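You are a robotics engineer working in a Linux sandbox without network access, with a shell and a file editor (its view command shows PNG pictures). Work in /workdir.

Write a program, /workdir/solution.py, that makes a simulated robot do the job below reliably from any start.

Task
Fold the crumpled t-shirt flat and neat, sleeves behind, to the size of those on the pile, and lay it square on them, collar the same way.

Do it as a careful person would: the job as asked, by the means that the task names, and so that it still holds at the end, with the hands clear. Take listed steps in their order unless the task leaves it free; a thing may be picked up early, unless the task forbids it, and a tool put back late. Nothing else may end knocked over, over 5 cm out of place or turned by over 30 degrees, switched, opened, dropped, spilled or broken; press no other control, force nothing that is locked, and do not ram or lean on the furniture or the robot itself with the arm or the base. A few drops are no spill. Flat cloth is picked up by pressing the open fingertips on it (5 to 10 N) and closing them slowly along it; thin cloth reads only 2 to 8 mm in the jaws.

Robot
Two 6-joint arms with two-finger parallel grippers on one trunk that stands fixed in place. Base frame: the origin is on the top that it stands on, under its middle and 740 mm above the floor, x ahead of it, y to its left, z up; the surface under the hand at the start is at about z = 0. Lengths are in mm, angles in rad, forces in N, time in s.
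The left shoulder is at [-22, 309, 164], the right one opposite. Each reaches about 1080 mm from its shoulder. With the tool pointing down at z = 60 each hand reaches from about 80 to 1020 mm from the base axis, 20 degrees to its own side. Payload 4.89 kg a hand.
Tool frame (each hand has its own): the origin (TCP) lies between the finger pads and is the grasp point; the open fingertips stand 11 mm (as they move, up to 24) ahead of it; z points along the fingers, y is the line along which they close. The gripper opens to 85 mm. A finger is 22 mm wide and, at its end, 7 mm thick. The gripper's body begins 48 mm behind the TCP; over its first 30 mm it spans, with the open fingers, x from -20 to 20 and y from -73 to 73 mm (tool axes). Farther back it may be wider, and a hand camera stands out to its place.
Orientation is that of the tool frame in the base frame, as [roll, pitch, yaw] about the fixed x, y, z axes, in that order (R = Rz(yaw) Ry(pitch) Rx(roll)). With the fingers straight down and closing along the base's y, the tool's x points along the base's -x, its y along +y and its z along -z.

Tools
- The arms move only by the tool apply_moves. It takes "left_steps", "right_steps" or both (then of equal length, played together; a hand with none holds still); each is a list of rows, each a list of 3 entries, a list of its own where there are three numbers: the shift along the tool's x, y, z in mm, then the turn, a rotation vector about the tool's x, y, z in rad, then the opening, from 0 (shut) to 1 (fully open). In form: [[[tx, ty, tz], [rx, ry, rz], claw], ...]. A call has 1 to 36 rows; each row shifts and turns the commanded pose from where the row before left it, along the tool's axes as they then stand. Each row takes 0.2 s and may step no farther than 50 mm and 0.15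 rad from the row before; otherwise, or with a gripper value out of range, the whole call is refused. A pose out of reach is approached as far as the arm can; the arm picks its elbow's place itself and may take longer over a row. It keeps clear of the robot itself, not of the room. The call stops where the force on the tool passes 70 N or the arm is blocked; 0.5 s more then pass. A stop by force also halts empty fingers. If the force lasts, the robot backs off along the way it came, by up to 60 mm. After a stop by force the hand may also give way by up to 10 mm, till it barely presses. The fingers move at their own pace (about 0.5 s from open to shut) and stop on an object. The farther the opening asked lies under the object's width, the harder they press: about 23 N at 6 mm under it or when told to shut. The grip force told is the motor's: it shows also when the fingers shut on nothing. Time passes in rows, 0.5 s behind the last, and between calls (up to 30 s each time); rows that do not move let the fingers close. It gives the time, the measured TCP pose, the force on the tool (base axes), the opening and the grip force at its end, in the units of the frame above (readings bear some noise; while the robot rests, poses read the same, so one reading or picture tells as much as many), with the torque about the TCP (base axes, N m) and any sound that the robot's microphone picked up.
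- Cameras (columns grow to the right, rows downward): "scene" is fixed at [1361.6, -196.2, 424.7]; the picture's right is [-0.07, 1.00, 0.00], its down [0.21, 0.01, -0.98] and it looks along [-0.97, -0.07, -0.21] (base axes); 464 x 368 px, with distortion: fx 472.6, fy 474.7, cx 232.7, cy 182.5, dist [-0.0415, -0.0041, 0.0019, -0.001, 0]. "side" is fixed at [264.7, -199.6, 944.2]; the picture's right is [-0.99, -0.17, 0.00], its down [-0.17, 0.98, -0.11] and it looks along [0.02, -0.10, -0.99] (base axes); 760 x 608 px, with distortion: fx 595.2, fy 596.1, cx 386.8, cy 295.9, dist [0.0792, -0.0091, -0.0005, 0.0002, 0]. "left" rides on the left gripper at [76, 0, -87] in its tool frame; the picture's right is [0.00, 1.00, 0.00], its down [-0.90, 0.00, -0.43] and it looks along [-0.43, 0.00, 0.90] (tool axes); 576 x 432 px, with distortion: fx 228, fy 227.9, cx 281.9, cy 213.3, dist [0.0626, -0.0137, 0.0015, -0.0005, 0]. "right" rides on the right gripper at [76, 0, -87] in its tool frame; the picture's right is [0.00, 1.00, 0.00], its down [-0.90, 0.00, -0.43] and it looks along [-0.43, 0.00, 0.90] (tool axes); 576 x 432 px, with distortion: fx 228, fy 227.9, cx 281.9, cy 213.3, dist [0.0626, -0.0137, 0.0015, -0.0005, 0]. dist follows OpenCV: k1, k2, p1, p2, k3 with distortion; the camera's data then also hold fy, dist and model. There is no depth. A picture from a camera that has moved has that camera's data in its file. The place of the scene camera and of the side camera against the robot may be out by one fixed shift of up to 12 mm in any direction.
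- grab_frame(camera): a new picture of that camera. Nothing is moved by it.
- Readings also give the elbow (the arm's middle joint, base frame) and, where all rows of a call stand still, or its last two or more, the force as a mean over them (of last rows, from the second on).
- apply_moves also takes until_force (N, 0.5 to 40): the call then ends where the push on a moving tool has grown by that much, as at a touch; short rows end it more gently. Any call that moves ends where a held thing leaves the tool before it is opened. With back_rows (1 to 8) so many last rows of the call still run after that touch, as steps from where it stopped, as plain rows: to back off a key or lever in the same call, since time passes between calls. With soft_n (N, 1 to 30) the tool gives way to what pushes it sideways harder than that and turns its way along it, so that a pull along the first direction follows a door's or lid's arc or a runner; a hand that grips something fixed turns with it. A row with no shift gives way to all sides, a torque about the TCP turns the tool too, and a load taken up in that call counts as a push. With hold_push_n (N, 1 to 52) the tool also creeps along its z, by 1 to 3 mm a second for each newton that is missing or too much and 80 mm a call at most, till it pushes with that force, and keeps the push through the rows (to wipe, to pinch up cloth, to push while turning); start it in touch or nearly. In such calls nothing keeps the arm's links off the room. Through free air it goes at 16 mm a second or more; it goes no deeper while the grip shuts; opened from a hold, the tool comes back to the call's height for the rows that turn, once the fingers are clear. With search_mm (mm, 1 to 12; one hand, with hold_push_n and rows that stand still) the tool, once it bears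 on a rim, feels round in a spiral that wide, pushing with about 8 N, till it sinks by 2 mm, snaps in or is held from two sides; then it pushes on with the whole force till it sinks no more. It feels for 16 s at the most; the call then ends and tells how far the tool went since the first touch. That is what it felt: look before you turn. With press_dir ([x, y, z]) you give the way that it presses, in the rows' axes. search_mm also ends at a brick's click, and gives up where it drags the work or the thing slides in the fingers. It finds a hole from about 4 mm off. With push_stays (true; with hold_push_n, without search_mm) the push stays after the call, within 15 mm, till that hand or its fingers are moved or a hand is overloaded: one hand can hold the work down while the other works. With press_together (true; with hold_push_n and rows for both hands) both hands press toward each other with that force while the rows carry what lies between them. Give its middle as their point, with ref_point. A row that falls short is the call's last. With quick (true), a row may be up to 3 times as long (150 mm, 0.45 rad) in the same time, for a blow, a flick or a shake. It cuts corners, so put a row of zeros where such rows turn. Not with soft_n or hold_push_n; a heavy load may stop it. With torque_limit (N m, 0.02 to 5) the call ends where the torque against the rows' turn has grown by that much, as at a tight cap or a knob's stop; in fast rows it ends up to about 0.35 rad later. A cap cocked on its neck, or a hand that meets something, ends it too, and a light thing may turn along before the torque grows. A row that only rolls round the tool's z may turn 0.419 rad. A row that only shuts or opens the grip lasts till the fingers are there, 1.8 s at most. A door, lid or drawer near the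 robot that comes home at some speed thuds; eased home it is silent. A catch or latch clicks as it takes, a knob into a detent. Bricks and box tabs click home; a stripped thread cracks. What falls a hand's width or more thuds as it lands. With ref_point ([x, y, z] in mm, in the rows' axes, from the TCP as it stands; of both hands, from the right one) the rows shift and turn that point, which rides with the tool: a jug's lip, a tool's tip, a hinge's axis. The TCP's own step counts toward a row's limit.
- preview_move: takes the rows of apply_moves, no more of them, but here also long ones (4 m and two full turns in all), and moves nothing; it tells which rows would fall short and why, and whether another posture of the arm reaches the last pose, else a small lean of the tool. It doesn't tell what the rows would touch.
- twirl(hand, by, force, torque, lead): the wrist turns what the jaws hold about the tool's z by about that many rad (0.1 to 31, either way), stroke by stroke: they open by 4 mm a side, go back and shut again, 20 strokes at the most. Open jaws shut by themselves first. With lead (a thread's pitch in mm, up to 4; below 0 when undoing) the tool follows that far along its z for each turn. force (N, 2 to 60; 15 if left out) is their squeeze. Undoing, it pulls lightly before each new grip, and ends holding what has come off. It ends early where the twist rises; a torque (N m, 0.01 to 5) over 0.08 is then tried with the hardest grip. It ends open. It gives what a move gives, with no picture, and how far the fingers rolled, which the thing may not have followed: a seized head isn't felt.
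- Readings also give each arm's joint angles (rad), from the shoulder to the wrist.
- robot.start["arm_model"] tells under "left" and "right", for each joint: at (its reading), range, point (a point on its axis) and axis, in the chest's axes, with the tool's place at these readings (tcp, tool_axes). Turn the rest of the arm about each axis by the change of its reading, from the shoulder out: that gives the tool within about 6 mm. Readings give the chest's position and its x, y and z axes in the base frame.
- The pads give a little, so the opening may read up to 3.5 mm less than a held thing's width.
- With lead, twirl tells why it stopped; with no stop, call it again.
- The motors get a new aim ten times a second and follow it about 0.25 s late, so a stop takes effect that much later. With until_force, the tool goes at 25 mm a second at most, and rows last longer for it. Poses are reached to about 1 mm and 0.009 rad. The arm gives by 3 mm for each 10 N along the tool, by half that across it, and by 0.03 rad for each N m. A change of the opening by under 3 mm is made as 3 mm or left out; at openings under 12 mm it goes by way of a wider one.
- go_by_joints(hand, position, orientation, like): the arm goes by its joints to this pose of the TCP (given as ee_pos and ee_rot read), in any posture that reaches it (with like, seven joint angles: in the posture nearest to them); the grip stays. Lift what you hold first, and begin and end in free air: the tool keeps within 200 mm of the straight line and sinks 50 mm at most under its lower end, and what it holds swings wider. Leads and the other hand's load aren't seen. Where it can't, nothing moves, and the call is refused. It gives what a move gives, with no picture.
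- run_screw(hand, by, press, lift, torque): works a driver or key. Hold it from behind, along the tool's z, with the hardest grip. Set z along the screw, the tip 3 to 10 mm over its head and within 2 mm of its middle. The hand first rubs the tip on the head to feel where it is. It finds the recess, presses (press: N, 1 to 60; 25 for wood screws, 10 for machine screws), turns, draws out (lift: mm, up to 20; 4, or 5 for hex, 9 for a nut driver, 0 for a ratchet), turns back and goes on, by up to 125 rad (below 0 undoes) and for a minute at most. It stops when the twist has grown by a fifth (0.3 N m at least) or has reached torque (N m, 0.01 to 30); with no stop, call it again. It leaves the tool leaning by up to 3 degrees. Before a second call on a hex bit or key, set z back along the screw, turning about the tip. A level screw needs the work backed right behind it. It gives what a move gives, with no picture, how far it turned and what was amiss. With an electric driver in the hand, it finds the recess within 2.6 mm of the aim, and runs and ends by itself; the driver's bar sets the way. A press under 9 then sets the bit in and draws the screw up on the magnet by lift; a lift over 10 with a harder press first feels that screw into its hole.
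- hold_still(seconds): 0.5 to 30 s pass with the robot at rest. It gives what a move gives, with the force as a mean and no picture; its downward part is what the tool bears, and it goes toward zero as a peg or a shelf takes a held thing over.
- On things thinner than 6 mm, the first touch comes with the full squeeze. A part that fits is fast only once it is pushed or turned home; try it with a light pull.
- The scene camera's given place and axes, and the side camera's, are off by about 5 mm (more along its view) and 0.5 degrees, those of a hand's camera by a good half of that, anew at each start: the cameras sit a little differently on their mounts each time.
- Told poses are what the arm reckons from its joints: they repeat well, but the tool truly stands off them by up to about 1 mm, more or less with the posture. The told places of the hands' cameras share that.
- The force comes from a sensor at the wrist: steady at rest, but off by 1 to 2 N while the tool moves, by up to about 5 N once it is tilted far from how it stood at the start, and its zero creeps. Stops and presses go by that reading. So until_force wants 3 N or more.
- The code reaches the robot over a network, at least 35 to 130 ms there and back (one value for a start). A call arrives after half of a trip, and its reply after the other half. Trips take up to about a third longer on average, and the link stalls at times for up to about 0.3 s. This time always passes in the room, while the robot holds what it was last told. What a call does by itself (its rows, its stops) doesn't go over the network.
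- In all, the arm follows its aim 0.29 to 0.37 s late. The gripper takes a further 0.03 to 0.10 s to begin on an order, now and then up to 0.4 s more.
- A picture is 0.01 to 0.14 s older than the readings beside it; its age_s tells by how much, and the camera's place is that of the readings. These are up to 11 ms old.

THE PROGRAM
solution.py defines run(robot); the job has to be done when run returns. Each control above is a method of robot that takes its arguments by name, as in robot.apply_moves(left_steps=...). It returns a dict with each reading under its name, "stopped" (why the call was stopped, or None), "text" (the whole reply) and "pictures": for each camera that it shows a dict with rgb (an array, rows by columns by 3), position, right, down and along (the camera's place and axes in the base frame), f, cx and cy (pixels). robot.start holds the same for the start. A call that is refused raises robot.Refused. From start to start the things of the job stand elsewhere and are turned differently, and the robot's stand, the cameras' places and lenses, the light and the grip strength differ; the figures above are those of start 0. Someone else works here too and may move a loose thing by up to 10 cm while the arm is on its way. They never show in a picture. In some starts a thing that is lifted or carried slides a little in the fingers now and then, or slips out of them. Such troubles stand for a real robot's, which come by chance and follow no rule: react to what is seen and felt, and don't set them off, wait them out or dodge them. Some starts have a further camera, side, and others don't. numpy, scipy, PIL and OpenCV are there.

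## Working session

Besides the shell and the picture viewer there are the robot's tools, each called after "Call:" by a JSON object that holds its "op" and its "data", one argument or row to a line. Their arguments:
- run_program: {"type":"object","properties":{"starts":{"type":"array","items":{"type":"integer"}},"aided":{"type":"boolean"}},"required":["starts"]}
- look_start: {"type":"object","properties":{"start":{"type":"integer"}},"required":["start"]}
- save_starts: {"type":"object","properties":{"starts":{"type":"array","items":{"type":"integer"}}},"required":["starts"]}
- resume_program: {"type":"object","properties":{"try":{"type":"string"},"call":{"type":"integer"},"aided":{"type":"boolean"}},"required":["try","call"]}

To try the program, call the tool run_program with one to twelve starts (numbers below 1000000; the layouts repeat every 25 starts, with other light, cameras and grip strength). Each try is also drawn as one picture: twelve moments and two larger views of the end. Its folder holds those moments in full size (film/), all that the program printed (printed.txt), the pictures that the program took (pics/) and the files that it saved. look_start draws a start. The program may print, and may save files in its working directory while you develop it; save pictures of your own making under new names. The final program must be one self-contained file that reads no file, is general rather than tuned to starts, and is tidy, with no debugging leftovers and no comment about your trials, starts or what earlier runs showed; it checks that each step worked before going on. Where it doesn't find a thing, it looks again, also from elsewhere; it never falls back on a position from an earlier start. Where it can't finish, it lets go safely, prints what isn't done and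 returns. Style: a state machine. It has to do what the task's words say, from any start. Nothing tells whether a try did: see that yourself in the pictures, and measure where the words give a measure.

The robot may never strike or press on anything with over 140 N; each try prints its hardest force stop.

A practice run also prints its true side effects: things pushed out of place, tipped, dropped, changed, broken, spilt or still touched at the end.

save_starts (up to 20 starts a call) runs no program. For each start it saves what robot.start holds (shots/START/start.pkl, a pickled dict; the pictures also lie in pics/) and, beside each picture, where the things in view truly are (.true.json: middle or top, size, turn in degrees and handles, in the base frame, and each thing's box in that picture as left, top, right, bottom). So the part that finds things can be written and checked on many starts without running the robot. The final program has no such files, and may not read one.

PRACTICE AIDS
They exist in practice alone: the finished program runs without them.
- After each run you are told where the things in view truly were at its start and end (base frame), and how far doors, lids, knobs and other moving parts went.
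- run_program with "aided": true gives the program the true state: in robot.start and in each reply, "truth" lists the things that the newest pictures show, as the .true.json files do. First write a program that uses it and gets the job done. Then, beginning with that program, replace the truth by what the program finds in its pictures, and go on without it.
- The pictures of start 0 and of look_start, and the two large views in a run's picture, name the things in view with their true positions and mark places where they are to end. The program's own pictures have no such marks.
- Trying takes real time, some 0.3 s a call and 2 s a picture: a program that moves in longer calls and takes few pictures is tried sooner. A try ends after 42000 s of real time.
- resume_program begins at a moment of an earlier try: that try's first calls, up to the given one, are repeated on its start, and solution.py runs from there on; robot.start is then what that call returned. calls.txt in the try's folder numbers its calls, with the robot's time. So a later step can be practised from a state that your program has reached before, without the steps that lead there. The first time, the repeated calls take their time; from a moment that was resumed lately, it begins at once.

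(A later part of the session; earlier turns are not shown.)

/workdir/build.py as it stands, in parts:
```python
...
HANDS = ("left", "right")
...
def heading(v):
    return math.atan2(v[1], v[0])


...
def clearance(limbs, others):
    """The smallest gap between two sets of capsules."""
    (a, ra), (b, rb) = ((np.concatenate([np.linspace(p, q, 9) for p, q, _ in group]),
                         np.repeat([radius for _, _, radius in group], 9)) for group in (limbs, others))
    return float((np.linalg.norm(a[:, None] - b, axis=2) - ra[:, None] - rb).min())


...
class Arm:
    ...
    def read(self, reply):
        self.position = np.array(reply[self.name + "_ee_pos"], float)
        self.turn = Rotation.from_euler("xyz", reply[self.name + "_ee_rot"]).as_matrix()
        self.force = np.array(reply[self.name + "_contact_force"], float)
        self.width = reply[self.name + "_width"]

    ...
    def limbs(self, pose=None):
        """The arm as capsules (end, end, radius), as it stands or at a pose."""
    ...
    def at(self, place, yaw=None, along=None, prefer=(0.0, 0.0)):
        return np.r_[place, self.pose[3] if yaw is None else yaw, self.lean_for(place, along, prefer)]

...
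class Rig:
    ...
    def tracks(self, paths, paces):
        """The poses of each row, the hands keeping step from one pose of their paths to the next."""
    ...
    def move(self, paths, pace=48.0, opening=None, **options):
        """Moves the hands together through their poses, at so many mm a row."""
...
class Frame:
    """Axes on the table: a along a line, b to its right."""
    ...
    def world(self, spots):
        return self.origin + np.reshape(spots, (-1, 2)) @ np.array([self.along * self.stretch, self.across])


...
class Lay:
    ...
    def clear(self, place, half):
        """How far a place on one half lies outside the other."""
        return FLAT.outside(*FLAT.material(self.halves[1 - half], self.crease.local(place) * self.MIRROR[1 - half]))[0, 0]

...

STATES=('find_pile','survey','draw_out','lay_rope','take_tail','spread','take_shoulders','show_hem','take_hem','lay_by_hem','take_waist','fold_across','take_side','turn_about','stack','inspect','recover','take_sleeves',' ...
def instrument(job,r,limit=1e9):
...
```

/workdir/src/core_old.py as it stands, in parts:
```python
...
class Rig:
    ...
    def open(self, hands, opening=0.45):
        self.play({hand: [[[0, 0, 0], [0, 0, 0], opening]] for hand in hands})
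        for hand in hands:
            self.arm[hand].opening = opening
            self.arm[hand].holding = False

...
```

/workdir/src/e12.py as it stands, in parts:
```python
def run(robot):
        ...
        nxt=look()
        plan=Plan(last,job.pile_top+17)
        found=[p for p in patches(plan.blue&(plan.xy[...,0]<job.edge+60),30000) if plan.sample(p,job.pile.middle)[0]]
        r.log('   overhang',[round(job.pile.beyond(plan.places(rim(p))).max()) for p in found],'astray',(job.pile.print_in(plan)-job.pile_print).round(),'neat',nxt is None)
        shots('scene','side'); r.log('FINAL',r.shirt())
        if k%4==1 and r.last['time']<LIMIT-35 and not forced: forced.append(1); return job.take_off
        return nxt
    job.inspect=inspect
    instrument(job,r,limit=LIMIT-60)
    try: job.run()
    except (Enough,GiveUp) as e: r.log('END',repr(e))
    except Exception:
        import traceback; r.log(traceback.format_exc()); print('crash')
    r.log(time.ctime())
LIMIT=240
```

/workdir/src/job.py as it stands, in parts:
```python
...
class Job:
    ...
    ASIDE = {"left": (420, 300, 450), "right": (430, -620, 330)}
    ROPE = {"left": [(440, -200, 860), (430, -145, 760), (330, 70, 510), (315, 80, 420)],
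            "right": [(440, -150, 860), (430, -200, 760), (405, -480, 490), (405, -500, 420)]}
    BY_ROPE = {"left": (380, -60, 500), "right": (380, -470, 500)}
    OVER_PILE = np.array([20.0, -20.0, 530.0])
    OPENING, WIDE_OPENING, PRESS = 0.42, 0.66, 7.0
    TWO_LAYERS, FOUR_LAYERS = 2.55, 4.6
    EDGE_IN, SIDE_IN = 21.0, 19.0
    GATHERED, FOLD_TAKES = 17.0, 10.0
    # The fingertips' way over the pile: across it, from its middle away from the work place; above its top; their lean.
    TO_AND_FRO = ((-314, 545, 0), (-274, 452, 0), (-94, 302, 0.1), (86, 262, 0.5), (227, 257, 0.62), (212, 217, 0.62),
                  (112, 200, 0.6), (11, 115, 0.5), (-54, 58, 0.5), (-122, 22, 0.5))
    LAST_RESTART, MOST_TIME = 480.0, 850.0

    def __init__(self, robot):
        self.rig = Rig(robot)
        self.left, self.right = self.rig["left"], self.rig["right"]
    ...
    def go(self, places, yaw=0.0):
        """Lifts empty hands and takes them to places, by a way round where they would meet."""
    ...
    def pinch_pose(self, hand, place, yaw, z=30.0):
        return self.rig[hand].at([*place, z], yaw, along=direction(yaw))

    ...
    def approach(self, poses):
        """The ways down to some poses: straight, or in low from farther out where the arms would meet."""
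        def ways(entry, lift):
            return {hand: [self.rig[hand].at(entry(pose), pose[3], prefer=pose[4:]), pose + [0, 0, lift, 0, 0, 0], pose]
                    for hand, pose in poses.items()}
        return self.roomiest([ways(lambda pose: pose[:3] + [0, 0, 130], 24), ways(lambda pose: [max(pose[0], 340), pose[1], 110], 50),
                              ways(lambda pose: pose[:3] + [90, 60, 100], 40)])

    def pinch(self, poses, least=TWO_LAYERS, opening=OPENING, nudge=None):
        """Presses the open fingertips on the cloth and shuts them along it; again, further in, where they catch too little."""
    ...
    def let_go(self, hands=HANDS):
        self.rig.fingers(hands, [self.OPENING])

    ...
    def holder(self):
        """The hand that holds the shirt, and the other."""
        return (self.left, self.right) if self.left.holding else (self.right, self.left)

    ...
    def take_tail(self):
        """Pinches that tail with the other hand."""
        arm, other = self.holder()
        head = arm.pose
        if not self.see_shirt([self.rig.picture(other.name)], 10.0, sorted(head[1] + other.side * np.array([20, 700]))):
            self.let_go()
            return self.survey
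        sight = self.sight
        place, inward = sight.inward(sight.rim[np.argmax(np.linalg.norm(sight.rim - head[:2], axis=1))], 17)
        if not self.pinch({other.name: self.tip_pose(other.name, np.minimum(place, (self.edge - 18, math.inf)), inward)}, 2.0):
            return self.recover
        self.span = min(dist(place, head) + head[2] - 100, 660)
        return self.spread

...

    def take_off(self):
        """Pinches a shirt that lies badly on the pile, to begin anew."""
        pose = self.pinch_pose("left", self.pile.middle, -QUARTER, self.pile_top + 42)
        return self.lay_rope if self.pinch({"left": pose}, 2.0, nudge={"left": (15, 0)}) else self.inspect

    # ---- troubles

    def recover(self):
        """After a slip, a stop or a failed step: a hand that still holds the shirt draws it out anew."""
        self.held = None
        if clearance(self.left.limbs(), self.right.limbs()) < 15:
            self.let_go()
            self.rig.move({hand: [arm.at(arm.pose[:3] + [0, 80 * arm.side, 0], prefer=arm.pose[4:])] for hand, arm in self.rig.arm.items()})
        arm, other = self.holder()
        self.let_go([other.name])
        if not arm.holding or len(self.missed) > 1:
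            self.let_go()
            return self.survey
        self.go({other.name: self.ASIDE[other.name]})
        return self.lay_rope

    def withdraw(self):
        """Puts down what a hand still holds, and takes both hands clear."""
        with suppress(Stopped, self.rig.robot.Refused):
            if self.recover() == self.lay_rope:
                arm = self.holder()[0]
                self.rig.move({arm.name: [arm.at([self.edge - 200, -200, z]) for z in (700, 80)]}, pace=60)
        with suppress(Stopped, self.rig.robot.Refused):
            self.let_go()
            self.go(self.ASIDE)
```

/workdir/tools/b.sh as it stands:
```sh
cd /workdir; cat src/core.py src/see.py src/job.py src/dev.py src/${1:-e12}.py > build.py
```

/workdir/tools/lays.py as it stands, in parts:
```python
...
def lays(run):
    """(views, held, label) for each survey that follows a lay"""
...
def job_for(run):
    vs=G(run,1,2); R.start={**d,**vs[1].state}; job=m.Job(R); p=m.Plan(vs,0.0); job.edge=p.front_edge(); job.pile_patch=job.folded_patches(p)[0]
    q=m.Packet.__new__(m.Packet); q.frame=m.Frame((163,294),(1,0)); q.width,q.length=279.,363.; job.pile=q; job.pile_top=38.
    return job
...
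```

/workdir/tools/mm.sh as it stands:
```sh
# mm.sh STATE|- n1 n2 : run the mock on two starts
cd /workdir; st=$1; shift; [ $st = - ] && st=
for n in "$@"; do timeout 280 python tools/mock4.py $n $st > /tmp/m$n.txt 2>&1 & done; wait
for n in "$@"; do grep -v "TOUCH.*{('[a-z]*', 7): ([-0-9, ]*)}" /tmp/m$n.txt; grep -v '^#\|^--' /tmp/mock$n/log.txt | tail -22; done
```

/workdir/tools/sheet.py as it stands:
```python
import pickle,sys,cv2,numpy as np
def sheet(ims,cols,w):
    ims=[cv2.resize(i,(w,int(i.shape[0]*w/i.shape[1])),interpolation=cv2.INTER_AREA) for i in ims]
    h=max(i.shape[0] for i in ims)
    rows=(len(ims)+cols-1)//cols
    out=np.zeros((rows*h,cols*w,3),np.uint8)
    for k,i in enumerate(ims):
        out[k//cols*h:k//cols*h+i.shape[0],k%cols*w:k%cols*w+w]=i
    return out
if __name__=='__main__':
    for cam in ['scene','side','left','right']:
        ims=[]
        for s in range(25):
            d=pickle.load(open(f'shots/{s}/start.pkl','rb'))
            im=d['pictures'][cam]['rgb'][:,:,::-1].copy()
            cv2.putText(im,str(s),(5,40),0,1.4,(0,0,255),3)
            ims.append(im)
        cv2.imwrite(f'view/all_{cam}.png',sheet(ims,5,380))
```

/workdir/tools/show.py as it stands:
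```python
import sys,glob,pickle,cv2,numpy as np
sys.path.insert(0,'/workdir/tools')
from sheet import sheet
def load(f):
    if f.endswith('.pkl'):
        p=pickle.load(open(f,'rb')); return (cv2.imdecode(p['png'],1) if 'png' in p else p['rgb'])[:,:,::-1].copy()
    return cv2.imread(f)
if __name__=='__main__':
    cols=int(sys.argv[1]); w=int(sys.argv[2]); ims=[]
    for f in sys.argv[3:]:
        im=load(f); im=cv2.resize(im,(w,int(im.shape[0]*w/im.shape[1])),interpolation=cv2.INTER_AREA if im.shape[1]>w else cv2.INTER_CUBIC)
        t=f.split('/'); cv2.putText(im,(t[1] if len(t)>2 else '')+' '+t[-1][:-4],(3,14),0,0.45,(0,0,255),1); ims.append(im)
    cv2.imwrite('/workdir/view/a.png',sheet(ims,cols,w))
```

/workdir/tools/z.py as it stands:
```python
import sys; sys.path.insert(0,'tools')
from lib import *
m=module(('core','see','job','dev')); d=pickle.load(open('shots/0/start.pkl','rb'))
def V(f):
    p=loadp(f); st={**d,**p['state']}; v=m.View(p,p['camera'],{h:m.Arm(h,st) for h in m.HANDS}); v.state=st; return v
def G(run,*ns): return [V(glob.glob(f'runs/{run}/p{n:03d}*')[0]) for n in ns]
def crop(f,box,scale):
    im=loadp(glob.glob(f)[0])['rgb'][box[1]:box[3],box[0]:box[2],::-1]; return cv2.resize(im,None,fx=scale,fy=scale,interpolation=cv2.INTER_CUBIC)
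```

```bash
cd /workdir; python - <<'E'
def sub(s,a,b):
    assert s.count(a)==1,a
    return s.replace(a,b)
def cut(s,a,b,new=''):
    i=s.index(a); j=s.index(b,i) if b else len(s)
    return s[:i]+new+s[j:]
s=open('src/job.py').read()
s=sub(s,'''np.array([20, 700]))):
            self.let_go()
            return self.survey
''','''np.array([20, 700]))):
            return self.set_down
''')
s=cut(s,'    def take_off(self):',None,'''    def take_off(self):
        """Pinches a shirt that lies badly on the pile beside its collar, where nothing is folded under, to begin anew."""
        place = self.pile.frame.world([38, 80])[0]
        pose = self.pinch_pose("left", place, heading(place - self.left.base[:2]), self.pile_top + 34)
        return self.lay_rope if self.pinch({"left": pose}, 2.0, nudge={"left": 15 * self.pile.frame.along}) else self.inspect

    # ---- states: after troubles

    def recover(self):
        """After a slip, a stop or a failed step: a hand that still holds the shirt draws it out anew."""
        self.held = None
        if clearance(self.left.limbs(), self.right.limbs()) < 15:
            self.rig.move({hand: [arm.at(arm.pose[:3] + [0, 60 * arm.side, 0], prefer=arm.pose[4:])] for hand, arm in self.rig.arm.items()})
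        arm, other = self.holder()
        self.let_go([other.name] if arm.holding else HANDS)
        if not arm.holding:
            return self.survey
        self.go({other.name: self.ASIDE[other.name]})
        return self.set_down if len(self.missed) > 1 else self.lay_rope

    def set_down(self):
        """Lowers the shirt on the table from the one hand that holds it."""
        arm, other = self.holder()
        self.go({other.name: self.ASIDE[other.name]})
        self.rig.move({arm.name: [arm.at([self.edge - 220, -200, z]) for z in (560, 80)]}, pace=60)
        self.let_go()
        self.missed = []
        return self.survey

    def withdraw(self):
        """Puts down what a hand still holds, and takes both hands clear."""
        with suppress(Stopped, self.rig.robot.Refused):
            if self.recover() != self.survey:
                self.set_down()
        with suppress(Stopped, self.rig.robot.Refused):
            self.let_go()
            self.go(self.ASIDE)
''')
open('src/job.py','w').write(s)
s=open('src/dev.py').read()
s=s.replace("'take_sleeves','take_off')","'take_sleeves','take_off','set_down')")
open('src/dev.py','w').write(s)
E
sh tools/b.sh; sed -i 's/^LIMIT=240/LIMIT=190/; s/GATHERED, FOLD_TAKES = 17.0, 10.0/GATHERED, FOLD_TAKES = 17.0, -10.0/; s/limit=LIMIT-60/limit=120/' build.py; sh tools/mm.sh inspect 13 21
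```

```text
> 115 take_off
  BACK 117 take_off (-247, 'left', [203.0, 214.0, 96.0])
  MISS take_off left [197. 223.   1.]
  pinch 126 take_off left [212. 223.] [[-72.0, 50.0]]
> 126 lay_rope
> 132 take_tail
> 132 set_down
  TOUCH 137 set_down {('right', 1): (-7, 7)}
> 138 survey
> 141 draw_out
start 13 sim time 141 real 21
Wed Dec 30 01:58:23 2026
layout 13
   overhang [16] astray [ -4. 122.] neat False
FINAL {'centre': [284.0, -185.0, 16.0], 'lies_open': 0, 'own_corners': [[254.0, 218.0, 40.0], [324.0, 309.0, 41.0], [378.0, 316.0, 41.0], [345.0, 338.0, 71.0]], 'neck': [231.0, 305.0, 47.0], 'box': [[213.0, 148.0, 23.0], [539.0, 433.0, 96.0]]}
   1 t=141.4 survey>draw_out
END Enough()
Wed Dec 30 01:58:44 2026
> 115 take_off
  BACK 117 take_off (-247, 'left', [203.0, 214.0, 96.0])
  pinch 121 take_off left [197. 223.] [[-64.0, 32.0]]
> 121 lay_rope
> 127 take_tail
> 127 set_down
> 133 survey
> 136 draw_out
start 21 sim time 136 real 23
Wed Dec 30 01:58:23 2026
layout 21
   overhang [11] astray [ -6. 122.] neat False
FINAL {'centre': [293.0, -207.0, 16.0], 'lies_open': 0, 'own_corners': [[251.0, 235.0, 43.0], [317.0, 336.0, 52.0], [321.0, 256.0, 41.0], [347.0, 341.0, 56.0]], 'neck': [181.0, 291.0, 40.0], 'box': [[165.0, 142.0, 32.0], [520.0, 430.0, 94.0]]}
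   1 t=136.0 survey>draw_out
END Enough()
Wed Dec 30 01:58:46 2026
```

```bash
cd /workdir; grep -v '^--' /tmp/mock21/log.txt | cut -c1-180; python tools/show.py 2 800 /tmp/mock21/film.png /tmp/mock21/p*take_tail*.pkl
```

```text
Wed Dec 30 01:58:23 2026
layout 21
#1 [    0] t=114.8 inspect n=17  L[368 274 530] w35.7 F[0.0 0.0 0.0] R[430 -620 330] w35.7 F[0.0 0.0 0.0] 
#2 pic 1 left inspect ([[251, 235, 43], [317, 336, 52], [321, 256, 41], [347, 341, 56], [181, 291, 40]], 0)
   overhang [11] astray [ -6. 122.] neat False
#3 pic 2 scene inspect ([[251, 235, 43], [317, 336, 52], [321, 256, 41], [347, 341, 56], [181, 291, 40]], 0)
#4 pic 3 side inspect ([[251, 235, 43], [317, 336, 52], [321, 256, 41], [347, 341, 56], [181, 291, 40]], 0)
FINAL {'centre': [293.0, -207.0, 16.0], 'lies_open': 0, 'own_corners': [[251.0, 235.0, 43.0], [317.0, 336.0, 52.0], [321.0, 256.0, 41.0], [347.0, 341.0, 56.0]], 'neck': [181.0, 291
#5 [    1] t=117.2 take_off n=8  L[203 214 72] w35.7 F[0.0 0.0 0.0] R[430 -620 330] w35.7 F[0.0 0.0 0.0] 
#6 [    2] t=120.8 take_off n=9 push L[199 220 25] w2.9 F[0.0 0.0 0.0] R[430 -620 330] w35.7 F[0.0 0.0 0.0] 
#7 [    8] t=124.2 lay_rope n=13  L[440 -200 860] w2.9 F[0.0 0.0 0.0] R[430 -620 330] w35.7 F[0.0 0.0 0.0] 
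#8 [   12] t=127.0 lay_rope n=10  L[315 80 420] w2.9 F[0.0 0.0 0.0] R[380 -470 500] w35.7 F[0.0 0.0 0.0] 
#9 pic 4 right take_tail ([[294, 60, 177], [249, 72, 90], [257, 28, 25], [295, 36, 69], [286, 97, 345]], 0)
#10 [   14] t=128.4 set_down n=3  L[315 80 420] w2.9 F[0.0 0.0 0.0] R[430 -620 330] w35.7 F[0.0 0.0 0.0] 
#11 [   20] t=132.0 set_down n=14  L[330 -200 80] w2.9 F[0.0 0.0 0.0] R[430 -620 330] w35.7 F[0.0 0.0 0.0] 
#12 [   22] t=133.0 set_down n=1  L[330 -200 80] w35.7 F[0.0 0.0 0.0] R[430 -620 330] w35.7 F[0.0 0.0 0.0] 
#13 [   22] t=136.0 survey n=11  L[300 -80 560] w35.7 F[0.0 0.0 0.0] R[330 -580 560] w35.7 F[0.0 0.0 0.0] 
#14 pic 5 left survey ([[252, -251, 57], [239, -178, 23], [198, -212, 3], [316, -270, 2], [302, -181, 112]], 0)
#15 pic 6 right survey ([[252, -251, 57], [239, -178, 23], [198, -212, 3], [316, -270, 2], [302, -181, 112]], 0)
   1 t=136.0 survey>draw_out
END Enough()
Wed Dec 30 01:58:46 2026
```

View /workdir/view/a.png

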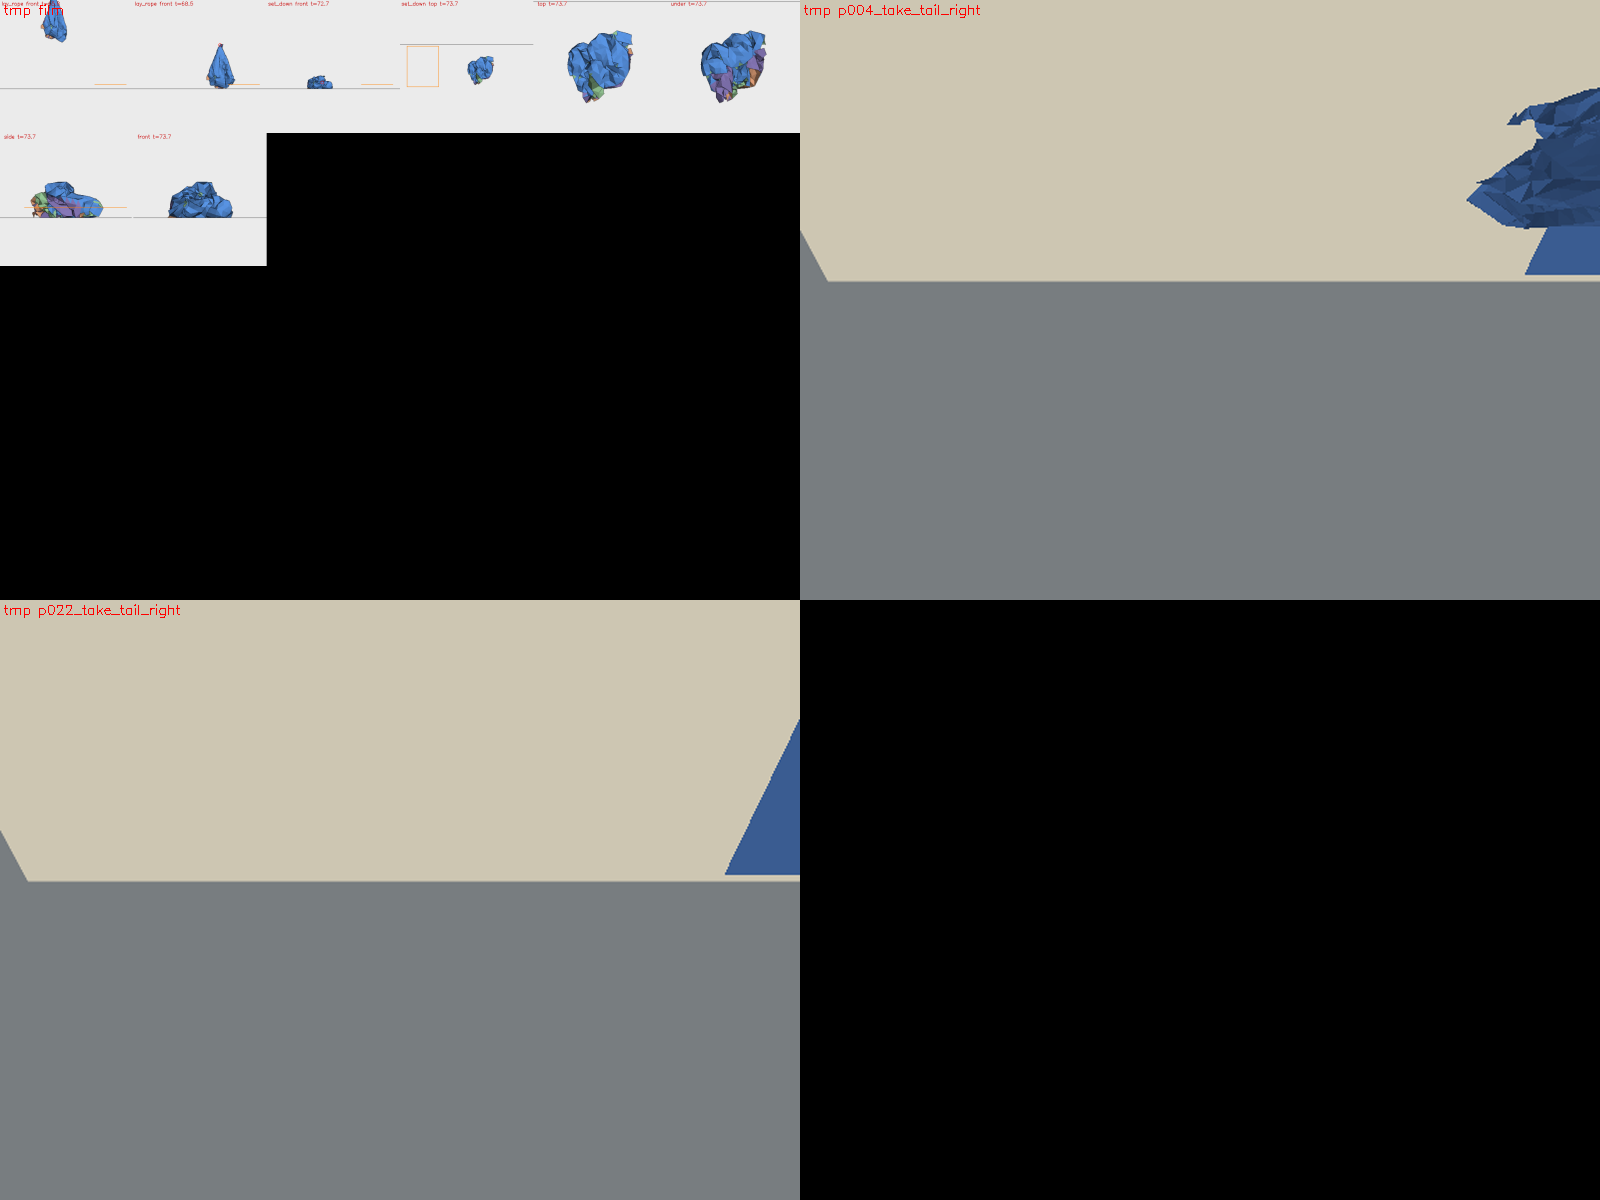

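```bash
cd /workdir; cat > /tmp/t.py <<'E'
exec(open('tools/lays.py').read())
job=job_for('023_start80')
for py in (294,244):
  job.pile.frame=m.Frame((163,py),(1,0))
  for ab in ((38,80),(44,88),(50,95),(44,70)):
   for dy in (0,0.4,-0.4):
    a=job.left; a.pose=a.at([367,py-20,530],0.)
    place=job.pile.frame.world(ab)[0]
    pose=job.pinch_pose('left',place,m.heading(place-a.base[:2])+dy,72)
    tr=job.rig.tracks(job.approach({'left':pose}),[95,55,12])['left']
    print(py,ab,dy,pose.round(2)[3:],round(min(min(min(p[0],q[0])-r for p,q,r in a.limbs(t)) for t in tr)))
E
python /tmp/t.py; grep -n 'BACK\|wall\|pegboard' -r tools/*.py | head -5
```

```text
294 (38, 80) 0 [-0.97 -0.12  0.16] -240
294 (38, 80) 0.4 [-0.57 -0.16  0.08] -241
294 (38, 80) -0.4 [-1.37 -0.04  0.16] -246
294 (44, 88) 0 [-0.97 -0.08  0.12] -237
294 (44, 88) 0.4 [-0.57 -0.12  0.08] -238
294 (44, 88) -0.4 [-1.37 -0.04  0.12] -243
294 (50, 95) 0 [-0.97 -0.04  0.04] -247
294 (50, 95) 0.4 [-0.57 -0.04  0.04] -247
294 (50, 95) -0.4 [-1.37  0.    0.08] -245
294 (44, 70) 0 [-0.93 -0.12  0.16] -237
294 (44, 70) 0.4 [-0.53 -0.16  0.08] -243
294 (44, 70) -0.4 [-1.33 -0.04  0.2 ] -242
244 (38, 80) 0 [-1.07  0.    0.  ] -240
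244 (38, 80) 0.4 [-0.67  0.    0.  ] -240
244 (38, 80) -0.4 [-1.47  0.    0.  ] -239
244 (44, 88) 0 [-1.06  0.    0.  ] -238
244 (44, 88) 0.4 [-0.66  0.    0.  ] -238
244 (44, 88) -0.4 [-1.46  0.    0.  ] -237
244 (50, 95) 0 [-1.06  0.    0.  ] -236
244 (50, 95) 0.4 [-0.66  0.    0.  ] -236
244 (50, 95) -0.4 [-1.46  0.    0.  ] -236
244 (44, 70) 0 [-1.03  0.    0.  ] -242
244 (44, 70) 0.4 [-0.63  0.    0.  ] -242
244 (44, 70) -0.4 [-1.43  0.    0.  ] -242
tools/mock.py:92:        if back[0]<-238: print('  BACK',round(s.t),s.dev.tag,back)
tools/mock4.py:86:        if back[0]<-238: print('  BACK',round(s.t),s.dev.tag,back)
```

```bash
cd /workdir; sed -i 's/world(\[38, 80\])/world([44, 88])/' src/job.py; sh tools/b.sh; cp build.py solution.py; cp build.py src/solution_024.py; grep -n 'LIMIT\|FOLD_TAKES' solution.py; python -c "import solution"
```

```text
747:    GATHERED, FOLD_TAKES = 17.0, 10.0
1134:        line = Frame(np.mean(hem, axis=0) + [Outline.LENGTH - self.pile.length + self.FOLD_TAKES, 0], np.subtract(*hem)[::-1] * [1, -1])
1379:    r=DevRobot(robot); r.log(time.ctime()); r.limit=LIMIT
1415:        if k%4==1 and r.last['time']<LIMIT-35 and not forced: forced.append(1); return job.take_off
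1418:    instrument(job,r,limit=LIMIT-60)
1424:LIMIT=240
```

Call:
{"op": "run_program", "data": {
  "starts": [88,89,90,91,92,93,94,95,96,97,98,99],
  "aided": true
}}

```text
start 88: the program ran to its end; ended at 240 s after 120 calls; force stops 0; side effects: work tee is still touched; picture: runs/024_start88/film.png
truly, at the start (base frame, mm): blue work t-shirt middle [284.0, -185.0, 16.0], its own corners (two of the hem, then the upper outer ends) [[322.0, -151.0, 36.0], [205.0, -114.0, 38.0], [228.0, -207.0, 35.0], [364.0, -178.0, 43.0]], the middle of its top edge [237.0, -310.0, 35.0], 30% lying open; folded blue t-shirt middle [347.0, 294.0, 29.0], turned 91.0 degrees; folded blue t-shirt middle [329.0, 289.0, 9.0], turned 89.0 degrees
truly, at the end (base frame, mm): blue work t-shirt middle [443.0, -117.0, -35.0], its own corners (two of the hem, then the upper outer ends) [[175.0, 86.0, 19.0], [152.0, -367.0, 20.0], [571.0, -364.0, -142.0], [569.0, 138.0, -97.0]], the middle of its top edge [565.0, -93.0, -215.0], 61% lying open; folded blue t-shirt middle [329.0, 289.0, 9.0], turned 89.0 degrees; folded blue t-shirt middle [347.0, 294.0, 29.0], turned 91.0 degrees; white basket middle [-90.0, -710.0, 30.0], turned 90.0 degrees

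start 89: the program ran to its end; ended at 245 s after 128 calls; force stops 0; side effects: work tee is still touched; picture: runs/024_start89/film.png
truly, at the start (base frame, mm): blue work t-shirt middle [244.0, -181.0, 16.0], its own corners (two of the hem, then the upper outer ends) [[294.0, -177.0, 36.0], [223.0, -77.0, 38.0], [186.0, -165.0, 35.0], [313.0, -224.0, 43.0]], the middle of its top edge [131.0, -253.0, 35.0], 30% lying open; folded blue t-shirt middle [346.0, 294.0, 29.0], turned 91.0 degrees; folded blue t-shirt middle [329.0, 289.0, 9.0], turned 89.0 degrees
truly, at the end (base frame, mm): blue work t-shirt middle [442.0, -127.0, -33.0], its own corners (two of the hem, then the upper outer ends) [[181.0, 109.0, 10.0], [160.0, -378.0, 17.0], [578.0, -384.0, -117.0], [584.0, 113.0, -104.0]], the middle of its top edge [554.0, -120.0, -221.0], 60% lying open; folded blue t-shirt middle [329.0, 289.0, 9.0], turned 89.0 degrees; folded blue t-shirt middle [346.0, 294.0, 29.0], turned 91.0 degrees

start 90: the program ran to its end; ended at 179 s after 94 calls; force stops 0; side effects: none; picture: runs/024_start90/film.png
truly, at the start (base frame, mm): blue work t-shirt middle [261.0, -191.0, 16.0], its own corners (two of the hem, then the upper outer ends) [[311.0, -187.0, 36.0], [240.0, -88.0, 38.0], [203.0, -175.0, 35.0], [330.0, -234.0, 43.0]], the middle of its top edge [149.0, -263.0, 35.0], 30% lying open; folded blue t-shirt middle [347.0, 294.0, 29.0], turned 91.0 degrees; folded blue t-shirt middle [329.0, 289.0, 9.0], turned 89.0 degrees
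truly, at the end (base frame, mm): blue work t-shirt middle [355.0, 295.0, 49.0], its own corners (two of the hem, then the upper outer ends) [[199.0, 226.0, 41.0], [228.0, 305.0, 41.0], [312.0, 227.0, 40.0], [303.0, 338.0, 49.0]], the middle of its top edge [171.0, 293.0, 41.0], 29% lying open

start 91: the program ran to its end; ended at 242 s after 120 calls; force stops 0; side effects: work tee is still touched; picture: runs/024_start91/film.png
truly, at the start (base frame, mm): blue work t-shirt middle [275.0, -183.0, 16.0], its own corners (two of the hem, then the upper outer ends) [[324.0, -171.0, 36.0], [237.0, -85.0, 38.0], [215.0, -178.0, 35.0], [350.0, -214.0, 43.0]], the middle of its top edge [176.0, -273.0, 35.0], 30% lying open
truly, at the end (base frame, mm): blue work t-shirt middle [450.0, -118.0, 341.0], its own corners (two of the hem, then the upper outer ends) [[437.0, 104.0, 695.0], [444.0, -345.0, 680.0], [493.0, -385.0, 150.0], [449.0, 137.0, 133.0]], the middle of its top edge [453.0, -117.0, 41.0], 10% lying open

start 92: the program ran to its end; ended at 206 s after 98 calls; force stops 0; side effects: none; picture: runs/024_start92/film.png
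truly, at the start (base frame, mm): blue work t-shirt middle [286.0, -202.0, 16.0], its own corners (two of the hem, then the upper outer ends) [[322.0, -166.0, 36.0], [203.0, -137.0, 38.0], [232.0, -228.0, 35.0], [366.0, -190.0, 43.0]], the middle of its top edge [248.0, -330.0, 35.0], 29% lying open; folded blue t-shirt middle [346.0, 294.0, 29.0], turned 91.0 degrees; folded blue t-shirt middle [329.0, 289.0, 9.0], turned 89.0 degrees
truly, at the end (base frame, mm): blue work t-shirt middle [361.0, 299.0, 50.0], its own corners (two of the hem, then the upper outer ends) [[203.0, 250.0, 41.0], [219.0, 326.0, 41.0], [328.0, 241.0, 40.0], [305.0, 357.0, 49.0]], the middle of its top edge [182.0, 296.0, 41.0], 28% lying open

start 93: the program ran to its end; ended at 240 s after 121 calls; force stops 0; side effects: work tee is still touched; picture: runs/024_start93/film.png
truly, at the start (base frame, mm): blue work t-shirt middle [322.0, -139.0, 16.0], its own corners (two of the hem, then the upper outer ends) [[368.0, -119.0, 36.0], [267.0, -49.0, 38.0], [262.0, -145.0, 35.0], [401.0, -156.0, 43.0]], the middle of its top edge [241.0, -246.0, 35.0], 30% lying open
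truly, at the end (base frame, mm): blue work t-shirt middle [343.0, -252.0, 184.0], its own corners (two of the hem, then the upper outer ends) [[557.0, -22.0, 5.0], [567.0, -474.0, -22.0], [297.0, -600.0, 300.0], [271.0, 109.0, 283.0]], the middle of its top edge [321.0, -239.0, 240.0], 47% lying open; folded blue t-shirt middle [346.0, 294.0, 29.0], turned 91.0 degrees; folded blue t-shirt middle [329.0, 289.0, 9.0], turned 89.0 degrees

start 94: the program ran to its end; ended at 193 s after 97 calls; force stops 0; side effects: none; picture: runs/024_start94/film.png
truly, at the start (base frame, mm): blue work t-shirt middle [305.0, -229.0, 16.0], its own corners (two of the hem, then the upper outer ends) [[349.0, -205.0, 36.0], [244.0, -144.0, 38.0], [246.0, -239.0, 35.0], [385.0, -240.0, 43.0]], the middle of its top edge [232.0, -341.0, 35.0], 30% lying open
truly, at the end (base frame, mm): blue work t-shirt middle [373.0, 296.0, 49.0], its own corners (two of the hem, then the upper outer ends) [[209.0, 234.0, 41.0], [257.0, 311.0, 41.0], [347.0, 238.0, 40.0], [307.0, 353.0, 49.0]], the middle of its top edge [186.0, 297.0, 41.0], 29% lying open

start 95: the program ran to its end; ended at 191 s after 95 calls; force stops 0; side effects: none; picture: runs/024_start95/film.png
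truly, at the start (base frame, mm): blue work t-shirt middle [340.0, -270.0, 16.0], its own corners (two of the hem, then the upper outer ends) [[385.0, -247.0, 36.0], [281.0, -183.0, 38.0], [281.0, -279.0, 35.0], [420.0, -282.0, 43.0]], the middle of its top edge [265.0, -381.0, 35.0], 29% lying open; folded blue t-shirt middle [346.0, 244.0, 29.0], turned 91.0 degrees; folded blue t-shirt middle [329.0, 239.0, 9.0], turned 89.0 degrees
truly, at the end (base frame, mm): blue work t-shirt middle [366.0, 244.0, 49.0], its own corners (two of the hem, then the upper outer ends) [[226.0, 212.0, 41.0], [239.0, 280.0, 41.0], [318.0, 179.0, 40.0], [305.0, 304.0, 48.0]], the middle of its top edge [175.0, 246.0, 41.0], 30% lying open

start 96: the program ran to its end; ended at 241 s after 138 calls; force stops 0; side effects: none; picture: runs/024_start96/film.png
truly, at the start (base frame, mm): blue work t-shirt middle [293.0, -207.0, 16.0], its own corners (two of the hem, then the upper outer ends) [[341.0, -190.0, 36.0], [246.0, -113.0, 38.0], [233.0, -208.0, 35.0], [371.0, -230.0, 43.0]], the middle of its top edge [204.0, -307.0, 35.0], 30% lying open
truly, at the end (base frame, mm): blue work t-shirt middle [322.0, -247.0, 5.0], its own corners (two of the hem, then the upper outer ends) [[479.0, -7.0, 2.0], [467.0, -497.0, 2.0], [368.0, -534.0, 26.0], [400.0, 16.0, 15.0]], the middle of its top edge [502.0, -249.0, 2.0], 52% lying open

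start 97: the program ran to its end; ended at 244 s after 122 calls; force stops 0; side effects: work tee is still touched; picture: runs/024_start97/film.png
truly, at the start (base frame, mm): blue work t-shirt middle [346.0, -224.0, 16.0], its own corners (two of the hem, then the upper outer ends) [[392.0, -203.0, 36.0], [290.0, -135.0, 38.0], [287.0, -231.0, 35.0], [426.0, -240.0, 43.0]], the middle of its top edge [267.0, -332.0, 35.0], 30% lying open; folded blue t-shirt middle [346.0, 294.0, 29.0], turned 91.0 degrees; folded blue t-shirt middle [329.0, 289.0, 9.0], turned 89.0 degrees
truly, at the end (base frame, mm): blue work t-shirt middle [440.0, -130.0, -30.0], its own corners (two of the hem, then the upper outer ends) [[184.0, -380.0, 12.0], [193.0, 98.0, 17.0], [588.0, 88.0, -95.0], [585.0, -356.0, -104.0]], the middle of its top edge [562.0, -129.0, -216.0], 58% lying open; folded blue t-shirt middle [329.0, 289.0, 9.0], turned 89.0 degrees; folded blue t-shirt middle [347.0, 294.0, 29.0], turned 91.0 degrees

start 98: the program ran to its end; ended at 195 s after 94 calls; force stops 0; side effects: none; picture: runs/024_start98/film.png
truly, at the start (base frame, mm): blue work t-shirt middle [313.0, -205.0, 16.0], its own corners (two of the hem, then the upper outer ends) [[358.0, -182.0, 36.0], [254.0, -118.0, 38.0], [254.0, -214.0, 35.0], [393.0, -217.0, 43.0]], the middle of its top edge [239.0, -316.0, 35.0], 29% lying open
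truly, at the end (base frame, mm): blue work t-shirt middle [356.0, 294.0, 49.0], its own corners (two of the hem, then the upper outer ends) [[178.0, 208.0, 41.0], [225.0, 298.0, 41.0], [315.0, 234.0, 40.0], [305.0, 345.0, 49.0]], the middle of its top edge [178.0, 287.0, 45.0], 28% lying open

start 99: the program ran to its end; ended at 190 s after 96 calls; force stops 0; side effects: none; picture: runs/024_start99/film.png
truly, at the start (base frame, mm): blue work t-shirt middle [260.0, -186.0, 16.0], its own corners (two of the hem, then the upper outer ends) [[298.0, -152.0, 36.0], [181.0, -116.0, 38.0], [204.0, -209.0, 35.0], [340.0, -178.0, 43.0]], the middle of its top edge [214.0, -311.0, 35.0], 30% lying open
truly, at the end (base frame, mm): blue work t-shirt middle [360.0, 295.0, 50.0], its own corners (two of the hem, then the upper outer ends) [[205.0, 238.0, 41.0], [221.0, 320.0, 41.0], [331.0, 237.0, 40.0], [300.0, 351.0, 49.0]], the middle of its top edge [178.0, 293.0, 41.0], 29% lying open
```

```bash
cd /workdir; for n in 88 89 90 91 92 93 94 95 96 97 98 99; do echo "== $n"; grep -v '^--\|halves\|pile\|HELD\|FINAL\|fold \[\|nan' runs/024_start$n/log.txt | grep -v '^#' | cut -c1-150 | tail -n +3; grep 'take_waist>' runs/024_start$n/log.txt | grep nan | cut -c1-150;  grep STOP runs/024_start$n/log.txt | cut -c1-170 | tail -n +2; done
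```

```text
== 88
   1 t=12.1 survey>draw_out
   2 t=43.4 take_tail>spread
   grips [([330.0, 182.0], [176.0, 41.0], 9), ([-340.0, 189.0], [402.0, -532.0], 0)]
   3 t=58.7 survey>take_shoulders mis 0.31 right -0.0
   4 t=88.0 take_hem>survey w 544 st 298 at [ 266. -238.] 6.4
   5 t=89.5 survey>draw_out mis 1.24 right -0.0
   6 t=118.8 take_tail>spread
   7 t=133.9 survey>draw_out mis 0.25 right -0.0
   8 t=159.5 take_tail>spread
   grips [([-300.0, 160.0], [244.0, 55.0], 0), ([175.0, 77.0], [416.0, -208.0], 2)]
   9 t=174.9 survey>take_shoulders mis 0.21 right 0.0
   10 t=216.9 take_hem>lay_by_hem w 471 st 418 at [ 451. -119.] 15.2
   slant -0.044
   sides [ 231.742 -233.842]
END Enough()
Wed Dec 30 04:48:25 2026
   11 t=240.1 take_waist>None w nan st 416 at [ 133. -118.] -177.4 depths [22. 21.]
== 89
   1 t=12.0 survey>draw_out
   2 t=41.0 take_tail>spread
   grips [([234.0, 139.0], [194.0, -24.0], 33), ([-340.0, 189.0], [468.0, -462.0], 0)]
   3 t=57.1 survey>take_shoulders mis 0.30 right 1.0
   4 t=109.5 take_hem>lay_by_hem w 474 st 476 at [ 489. -173.] 0.3
   slant 0.02
   sides [ 257.159 -217.237]
   6 t=164.4 take_side>take_sleeves w 480 st 464 l 346 sk 0.071 as -34 mis 9.7
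   grips [([284.0, 185.0], [360.0, 40.0], 0), ([-284.0, 185.0], [366.0, -528.0], 0)]
   7 t=211.3 take_hem>lay_by_hem w 476 st 406 at [ 456. -259.] 1.5
   slant -0.014
   sides [ 242.802 -229.516]
END Enough()
Wed Dec 30 04:59:37 2026
   5 t=148.4 take_waist>fold_across w nan st 446 at [ 135. -136.] -177.1 depths [21. 21.]
   8 t=245.3 take_waist>fold_across w nan st 432 at [ 139. -124.] -177.9 depths [21. 21.]
== 90
   1 t=12.3 survey>draw_out
   2 t=37.0 take_tail>spread
   grips [([258.0, 122.0], [190.0, 10.0], 28), ([-340.0, 189.0], [466.0, -474.0], 0)]
   3 t=54.3 survey>take_shoulders mis 0.23 right 1.0
   4 t=99.9 take_hem>lay_by_hem w 475 st 482 at [ 473. -242.] -4.1
   slant -0.011
   sides [ 266.214 -206.903]
   6 t=157.8 take_side>turn_about w 486 st 484 l 361 sk -0.014 as 13 mis 2.8
   overhang [6] astray [-13. -10.] neat True
Wed Dec 30 04:15:02 2026
   5 t=135.0 take_waist>fold_across w nan st 410 at [ 133. -135.] -178.0 depths [21. 41.]
== 91
   1 t=12.7 survey>draw_out
   2 t=43.7 take_tail>spread
   grips [([252.0, 126.0], [202.0, -2.0], 28), ([-340.0, 189.0], [478.0, -450.0], 0)]
   3 t=61.5 survey>take_shoulders mis 0.28 right 1.0
   4 t=128.7 take_hem>lay_by_hem w 472 st 456 at [ 465. -269.] -10.1
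   slant 0.0
   sides [ 263.505 -127.268]
   6 t=165.5 take_tail>spread
   grips [([175.0, 77.0], [325.0, -22.0], 0), ([-260.0, 156.0], [530.0, -422.0], 15)]
   7 t=183.1 survey>take_shoulders mis 0.19 right 1.0
   8 t=238.6 take_hem>lay_by_hem w 465 st 418 at [ 510. -214.] -3.3
END Enough()
Wed Dec 30 04:43:25 2026
   5 t=145.1 take_waist>recover w nan st 264 at [ 199. -146.] 167.9 depths [20. 46.]
== 92
   1 t=12.7 survey>draw_out
   2 t=38.6 take_tail>spread
   grips [([252.0, 113.0], [180.0, 8.0], 28), ([-340.0, 189.0], [488.0, -450.0], 0)]
   3 t=55.1 survey>take_shoulders mis 0.31 right 1.0
   4 t=120.3 take_hem>lay_by_hem w 476 st 482 at [ 478. -260.] -2.3
   slant -0.013
   sides [ 243.502 -224.663]
   sides [ 227.872 -219.961]
   5 t=156.1 take_waist>fold_across w 448 st 444 at [ 148. -123.] -178.7 depths [21. 21.]
   6 t=184.5 take_side>turn_about w 476 st 488 l 353 sk 0.011 as 1 mis 3.6
   overhang [5] astray [ 1. -4.] neat True
Wed Dec 30 04:34:51 2026
== 93
   1 t=12.2 survey>draw_out
   2 t=41.7 take_tail>spread
   3 t=58.3 survey>draw_out mis 0.29 right 1.0
   4 t=82.7 survey>draw_out
   5 t=121.9 take_tail>spread
   6 t=139.3 survey>draw_out mis 0.68 right -0.0
   7 t=163.9 take_tail>spread
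   grips [([-205.0, 91.0], [291.0, 4.0], 0), ([260.0, 156.0], [493.0, -406.0], 20)]
   8 t=181.4 survey>take_shoulders mis 0.25 right -1.0
   9 t=214.2 take_hem>survey w 462 st 404 at [ 474. -266.] -4.5
   grips [([300.0, 185.0], [206.0, 50.0], 20), ([-267.0, 255.0], [196.0, -496.0], 23)]
   10 t=216.0 survey>take_shoulders mis 0.36 right -0.0
END Enough()
Wed Dec 30 05:00:20 2026
== 94
   1 t=12.1 survey>draw_out
   2 t=41.0 take_tail>spread
   grips [([306.0, 161.0], [186.0, 44.0], 23), ([-340.0, 189.0], [464.0, -452.0], 0)]
   3 t=56.0 survey>take_shoulders mis 0.22 right 1.0
   4 t=95.5 take_hem>lay_by_hem w 475 st 480 at [ 463. -257.] -5.3
   slant 0.01
   sides [ 258.188 -219.816]
   6 t=172.4 take_side>turn_about w 481 st 498 l 362 sk 0.036 as -2 mis 2.8
   overhang [18] astray [ 6. -2.] neat True
Wed Dec 30 04:27:58 2026
   5 t=144.7 take_waist>fold_across w nan st 360 at [ 130. -136.] -179.4 depths [21. 21.]
== 95
   1 t=11.8 survey>draw_out
   2 t=35.7 take_tail>spread
   grips [([330.0, 182.0], [174.0, 27.0], 14), ([-340.0, 189.0], [476.0, -496.0], 0)]
   3 t=51.7 survey>take_shoulders mis 0.34 right 1.0
   4 t=105.6 take_hem>lay_by_hem w 470 st 478 at [ 470. -324.] 3.3
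   slant -0.032
   sides [ 231.673 -246.519]
   sides [ 266.263 -214.135]
   5 t=142.9 take_waist>fold_across w 480 st 330 at [ 180. -161.] 170.5 depths [43. 21.]
   6 t=170.8 take_side>turn_about w 482 st 410 l 375 sk -0.007 as 0 mis 2.1
   overhang [9] astray [-6. -2.] neat True
Wed Dec 30 04:24:28 2026
== 96
   1 t=12.6 survey>draw_out
   2 t=38.0 take_tail>spread
   grips [([266.0, 152.0], [180.0, -12.0], 33), ([-300.0, 160.0], [478.0, -459.0], 0)]
   3 t=54.5 survey>take_shoulders mis 0.25 right 1.0
   4 t=97.3 take_hem>lay_by_hem w 476 st 480 at [ 471. -241.] 1.5
   slant 0.008
   sides [ 253.968 -220.025]
   6 t=143.8 take_side>take_sleeves w 484 st 486 l 350 sk 0.121 as -32 mis 9.8
   grips [([287.0, 185.0], [384.0, 38.0], 0), ([-287.0, 185.0], [336.0, -534.0], 0)]
   7 t=191.1 take_hem>lay_by_hem w 481 st 452 at [ 466. -283.] -2.1
   slant -0.022
   sides [ 236.55  -237.142]
   9 t=240.8 take_side>None w 480 st 488 l 356 sk 0.021 as -4 mis 4.0
END Enough()
Wed Dec 30 04:46:22 2026
   5 t=127.6 take_waist>fold_across w nan st 414 at [ 136. -130.] -178.7 depths [21. 21.]
   8 t=225.0 take_waist>fold_across w nan st 424 at [ 137. -116.] -178.2 depths [22. 20.]
== 97
   1 t=13.5 survey>draw_out
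   2 t=35.8 take_tail>spread
   3 t=51.3 survey>draw_out mis 0.23 right -0.0
   4 t=76.6 take_tail>spread
   5 t=91.0 survey>draw_out mis 0.25 right -0.0
   6 t=116.4 take_tail>spread
   7 t=132.1 survey>draw_out mis 0.55 right 0.0
   8 t=157.1 take_tail>spread
   grips [([260.0, 156.0], [524.0, -283.0], 18), ([-175.0, 77.0], [281.0, -672.0], 0)]
   9 t=174.4 survey>take_shoulders mis 0.22 right -0.0
   10 t=211.7 take_hem>lay_by_hem w 478 st 486 at [ 499. -147.] 5.4
   slant 0.016
   sides [ 240.07  -222.193]
END Enough()
Wed Dec 30 04:40:22 2026
   11 t=243.9 take_waist>fold_across w nan st 436 at [ 144. -118.] -179.1 depths [21. 21.]
== 98
   1 t=12.9 survey>draw_out
   2 t=35.2 take_tail>spread
   grips [([301.0, 166.0], [178.0, -16.0], 28), ([-330.0, 182.0], [479.0, -473.0], 0)]
   3 t=52.1 survey>take_shoulders mis 0.34 right 1.0
   4 t=98.5 take_hem>lay_by_hem w 470 st 468 at [ 463. -283.] -8.7
   slant 0.024
   sides [ 254.408 -219.286]
   6 t=173.2 take_side>turn_about w 477 st 482 l 347 sk 0.039 as 3 mis 4.8
   overhang [6] astray [-4. -6.] neat True
Wed Dec 30 04:29:08 2026
   5 t=144.0 take_waist>fold_across w nan st 414 at [ 135. -125.] -179.1 depths [20. 21.]
== 99
   1 t=14.0 survey>draw_out
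   2 t=40.1 take_tail>spread
   grips [([330.0, 182.0], [199.0, 35.0], 20), ([-340.0, 189.0], [480.0, -462.0], 0)]
   3 t=57.1 survey>take_shoulders mis 0.23 right 1.0
   4 t=103.1 take_hem>lay_by_hem w 477 st 480 at [ 476. -292.] 3.0
   slant -0.015
   sides [ 265.103 -214.912]
   6 t=168.7 take_side>turn_about w 486 st 482 l 362 sk 0.011 as 0 mis 3.7
   overhang [4] astray [-2. -0.] neat True
Wed Dec 30 04:20:59 2026
   5 t=140.7 take_waist>fold_across w nan st 442 at [ 139. -137.] -177.5 depths [21. 42.]
```

```bash
cd /workdir; python tools/show.py 3 660 runs/024_start{89,96,90,92,94,95,98,99}/v06.jpg runs/024_start96/v09.jpg
```

```text
(no output)
```

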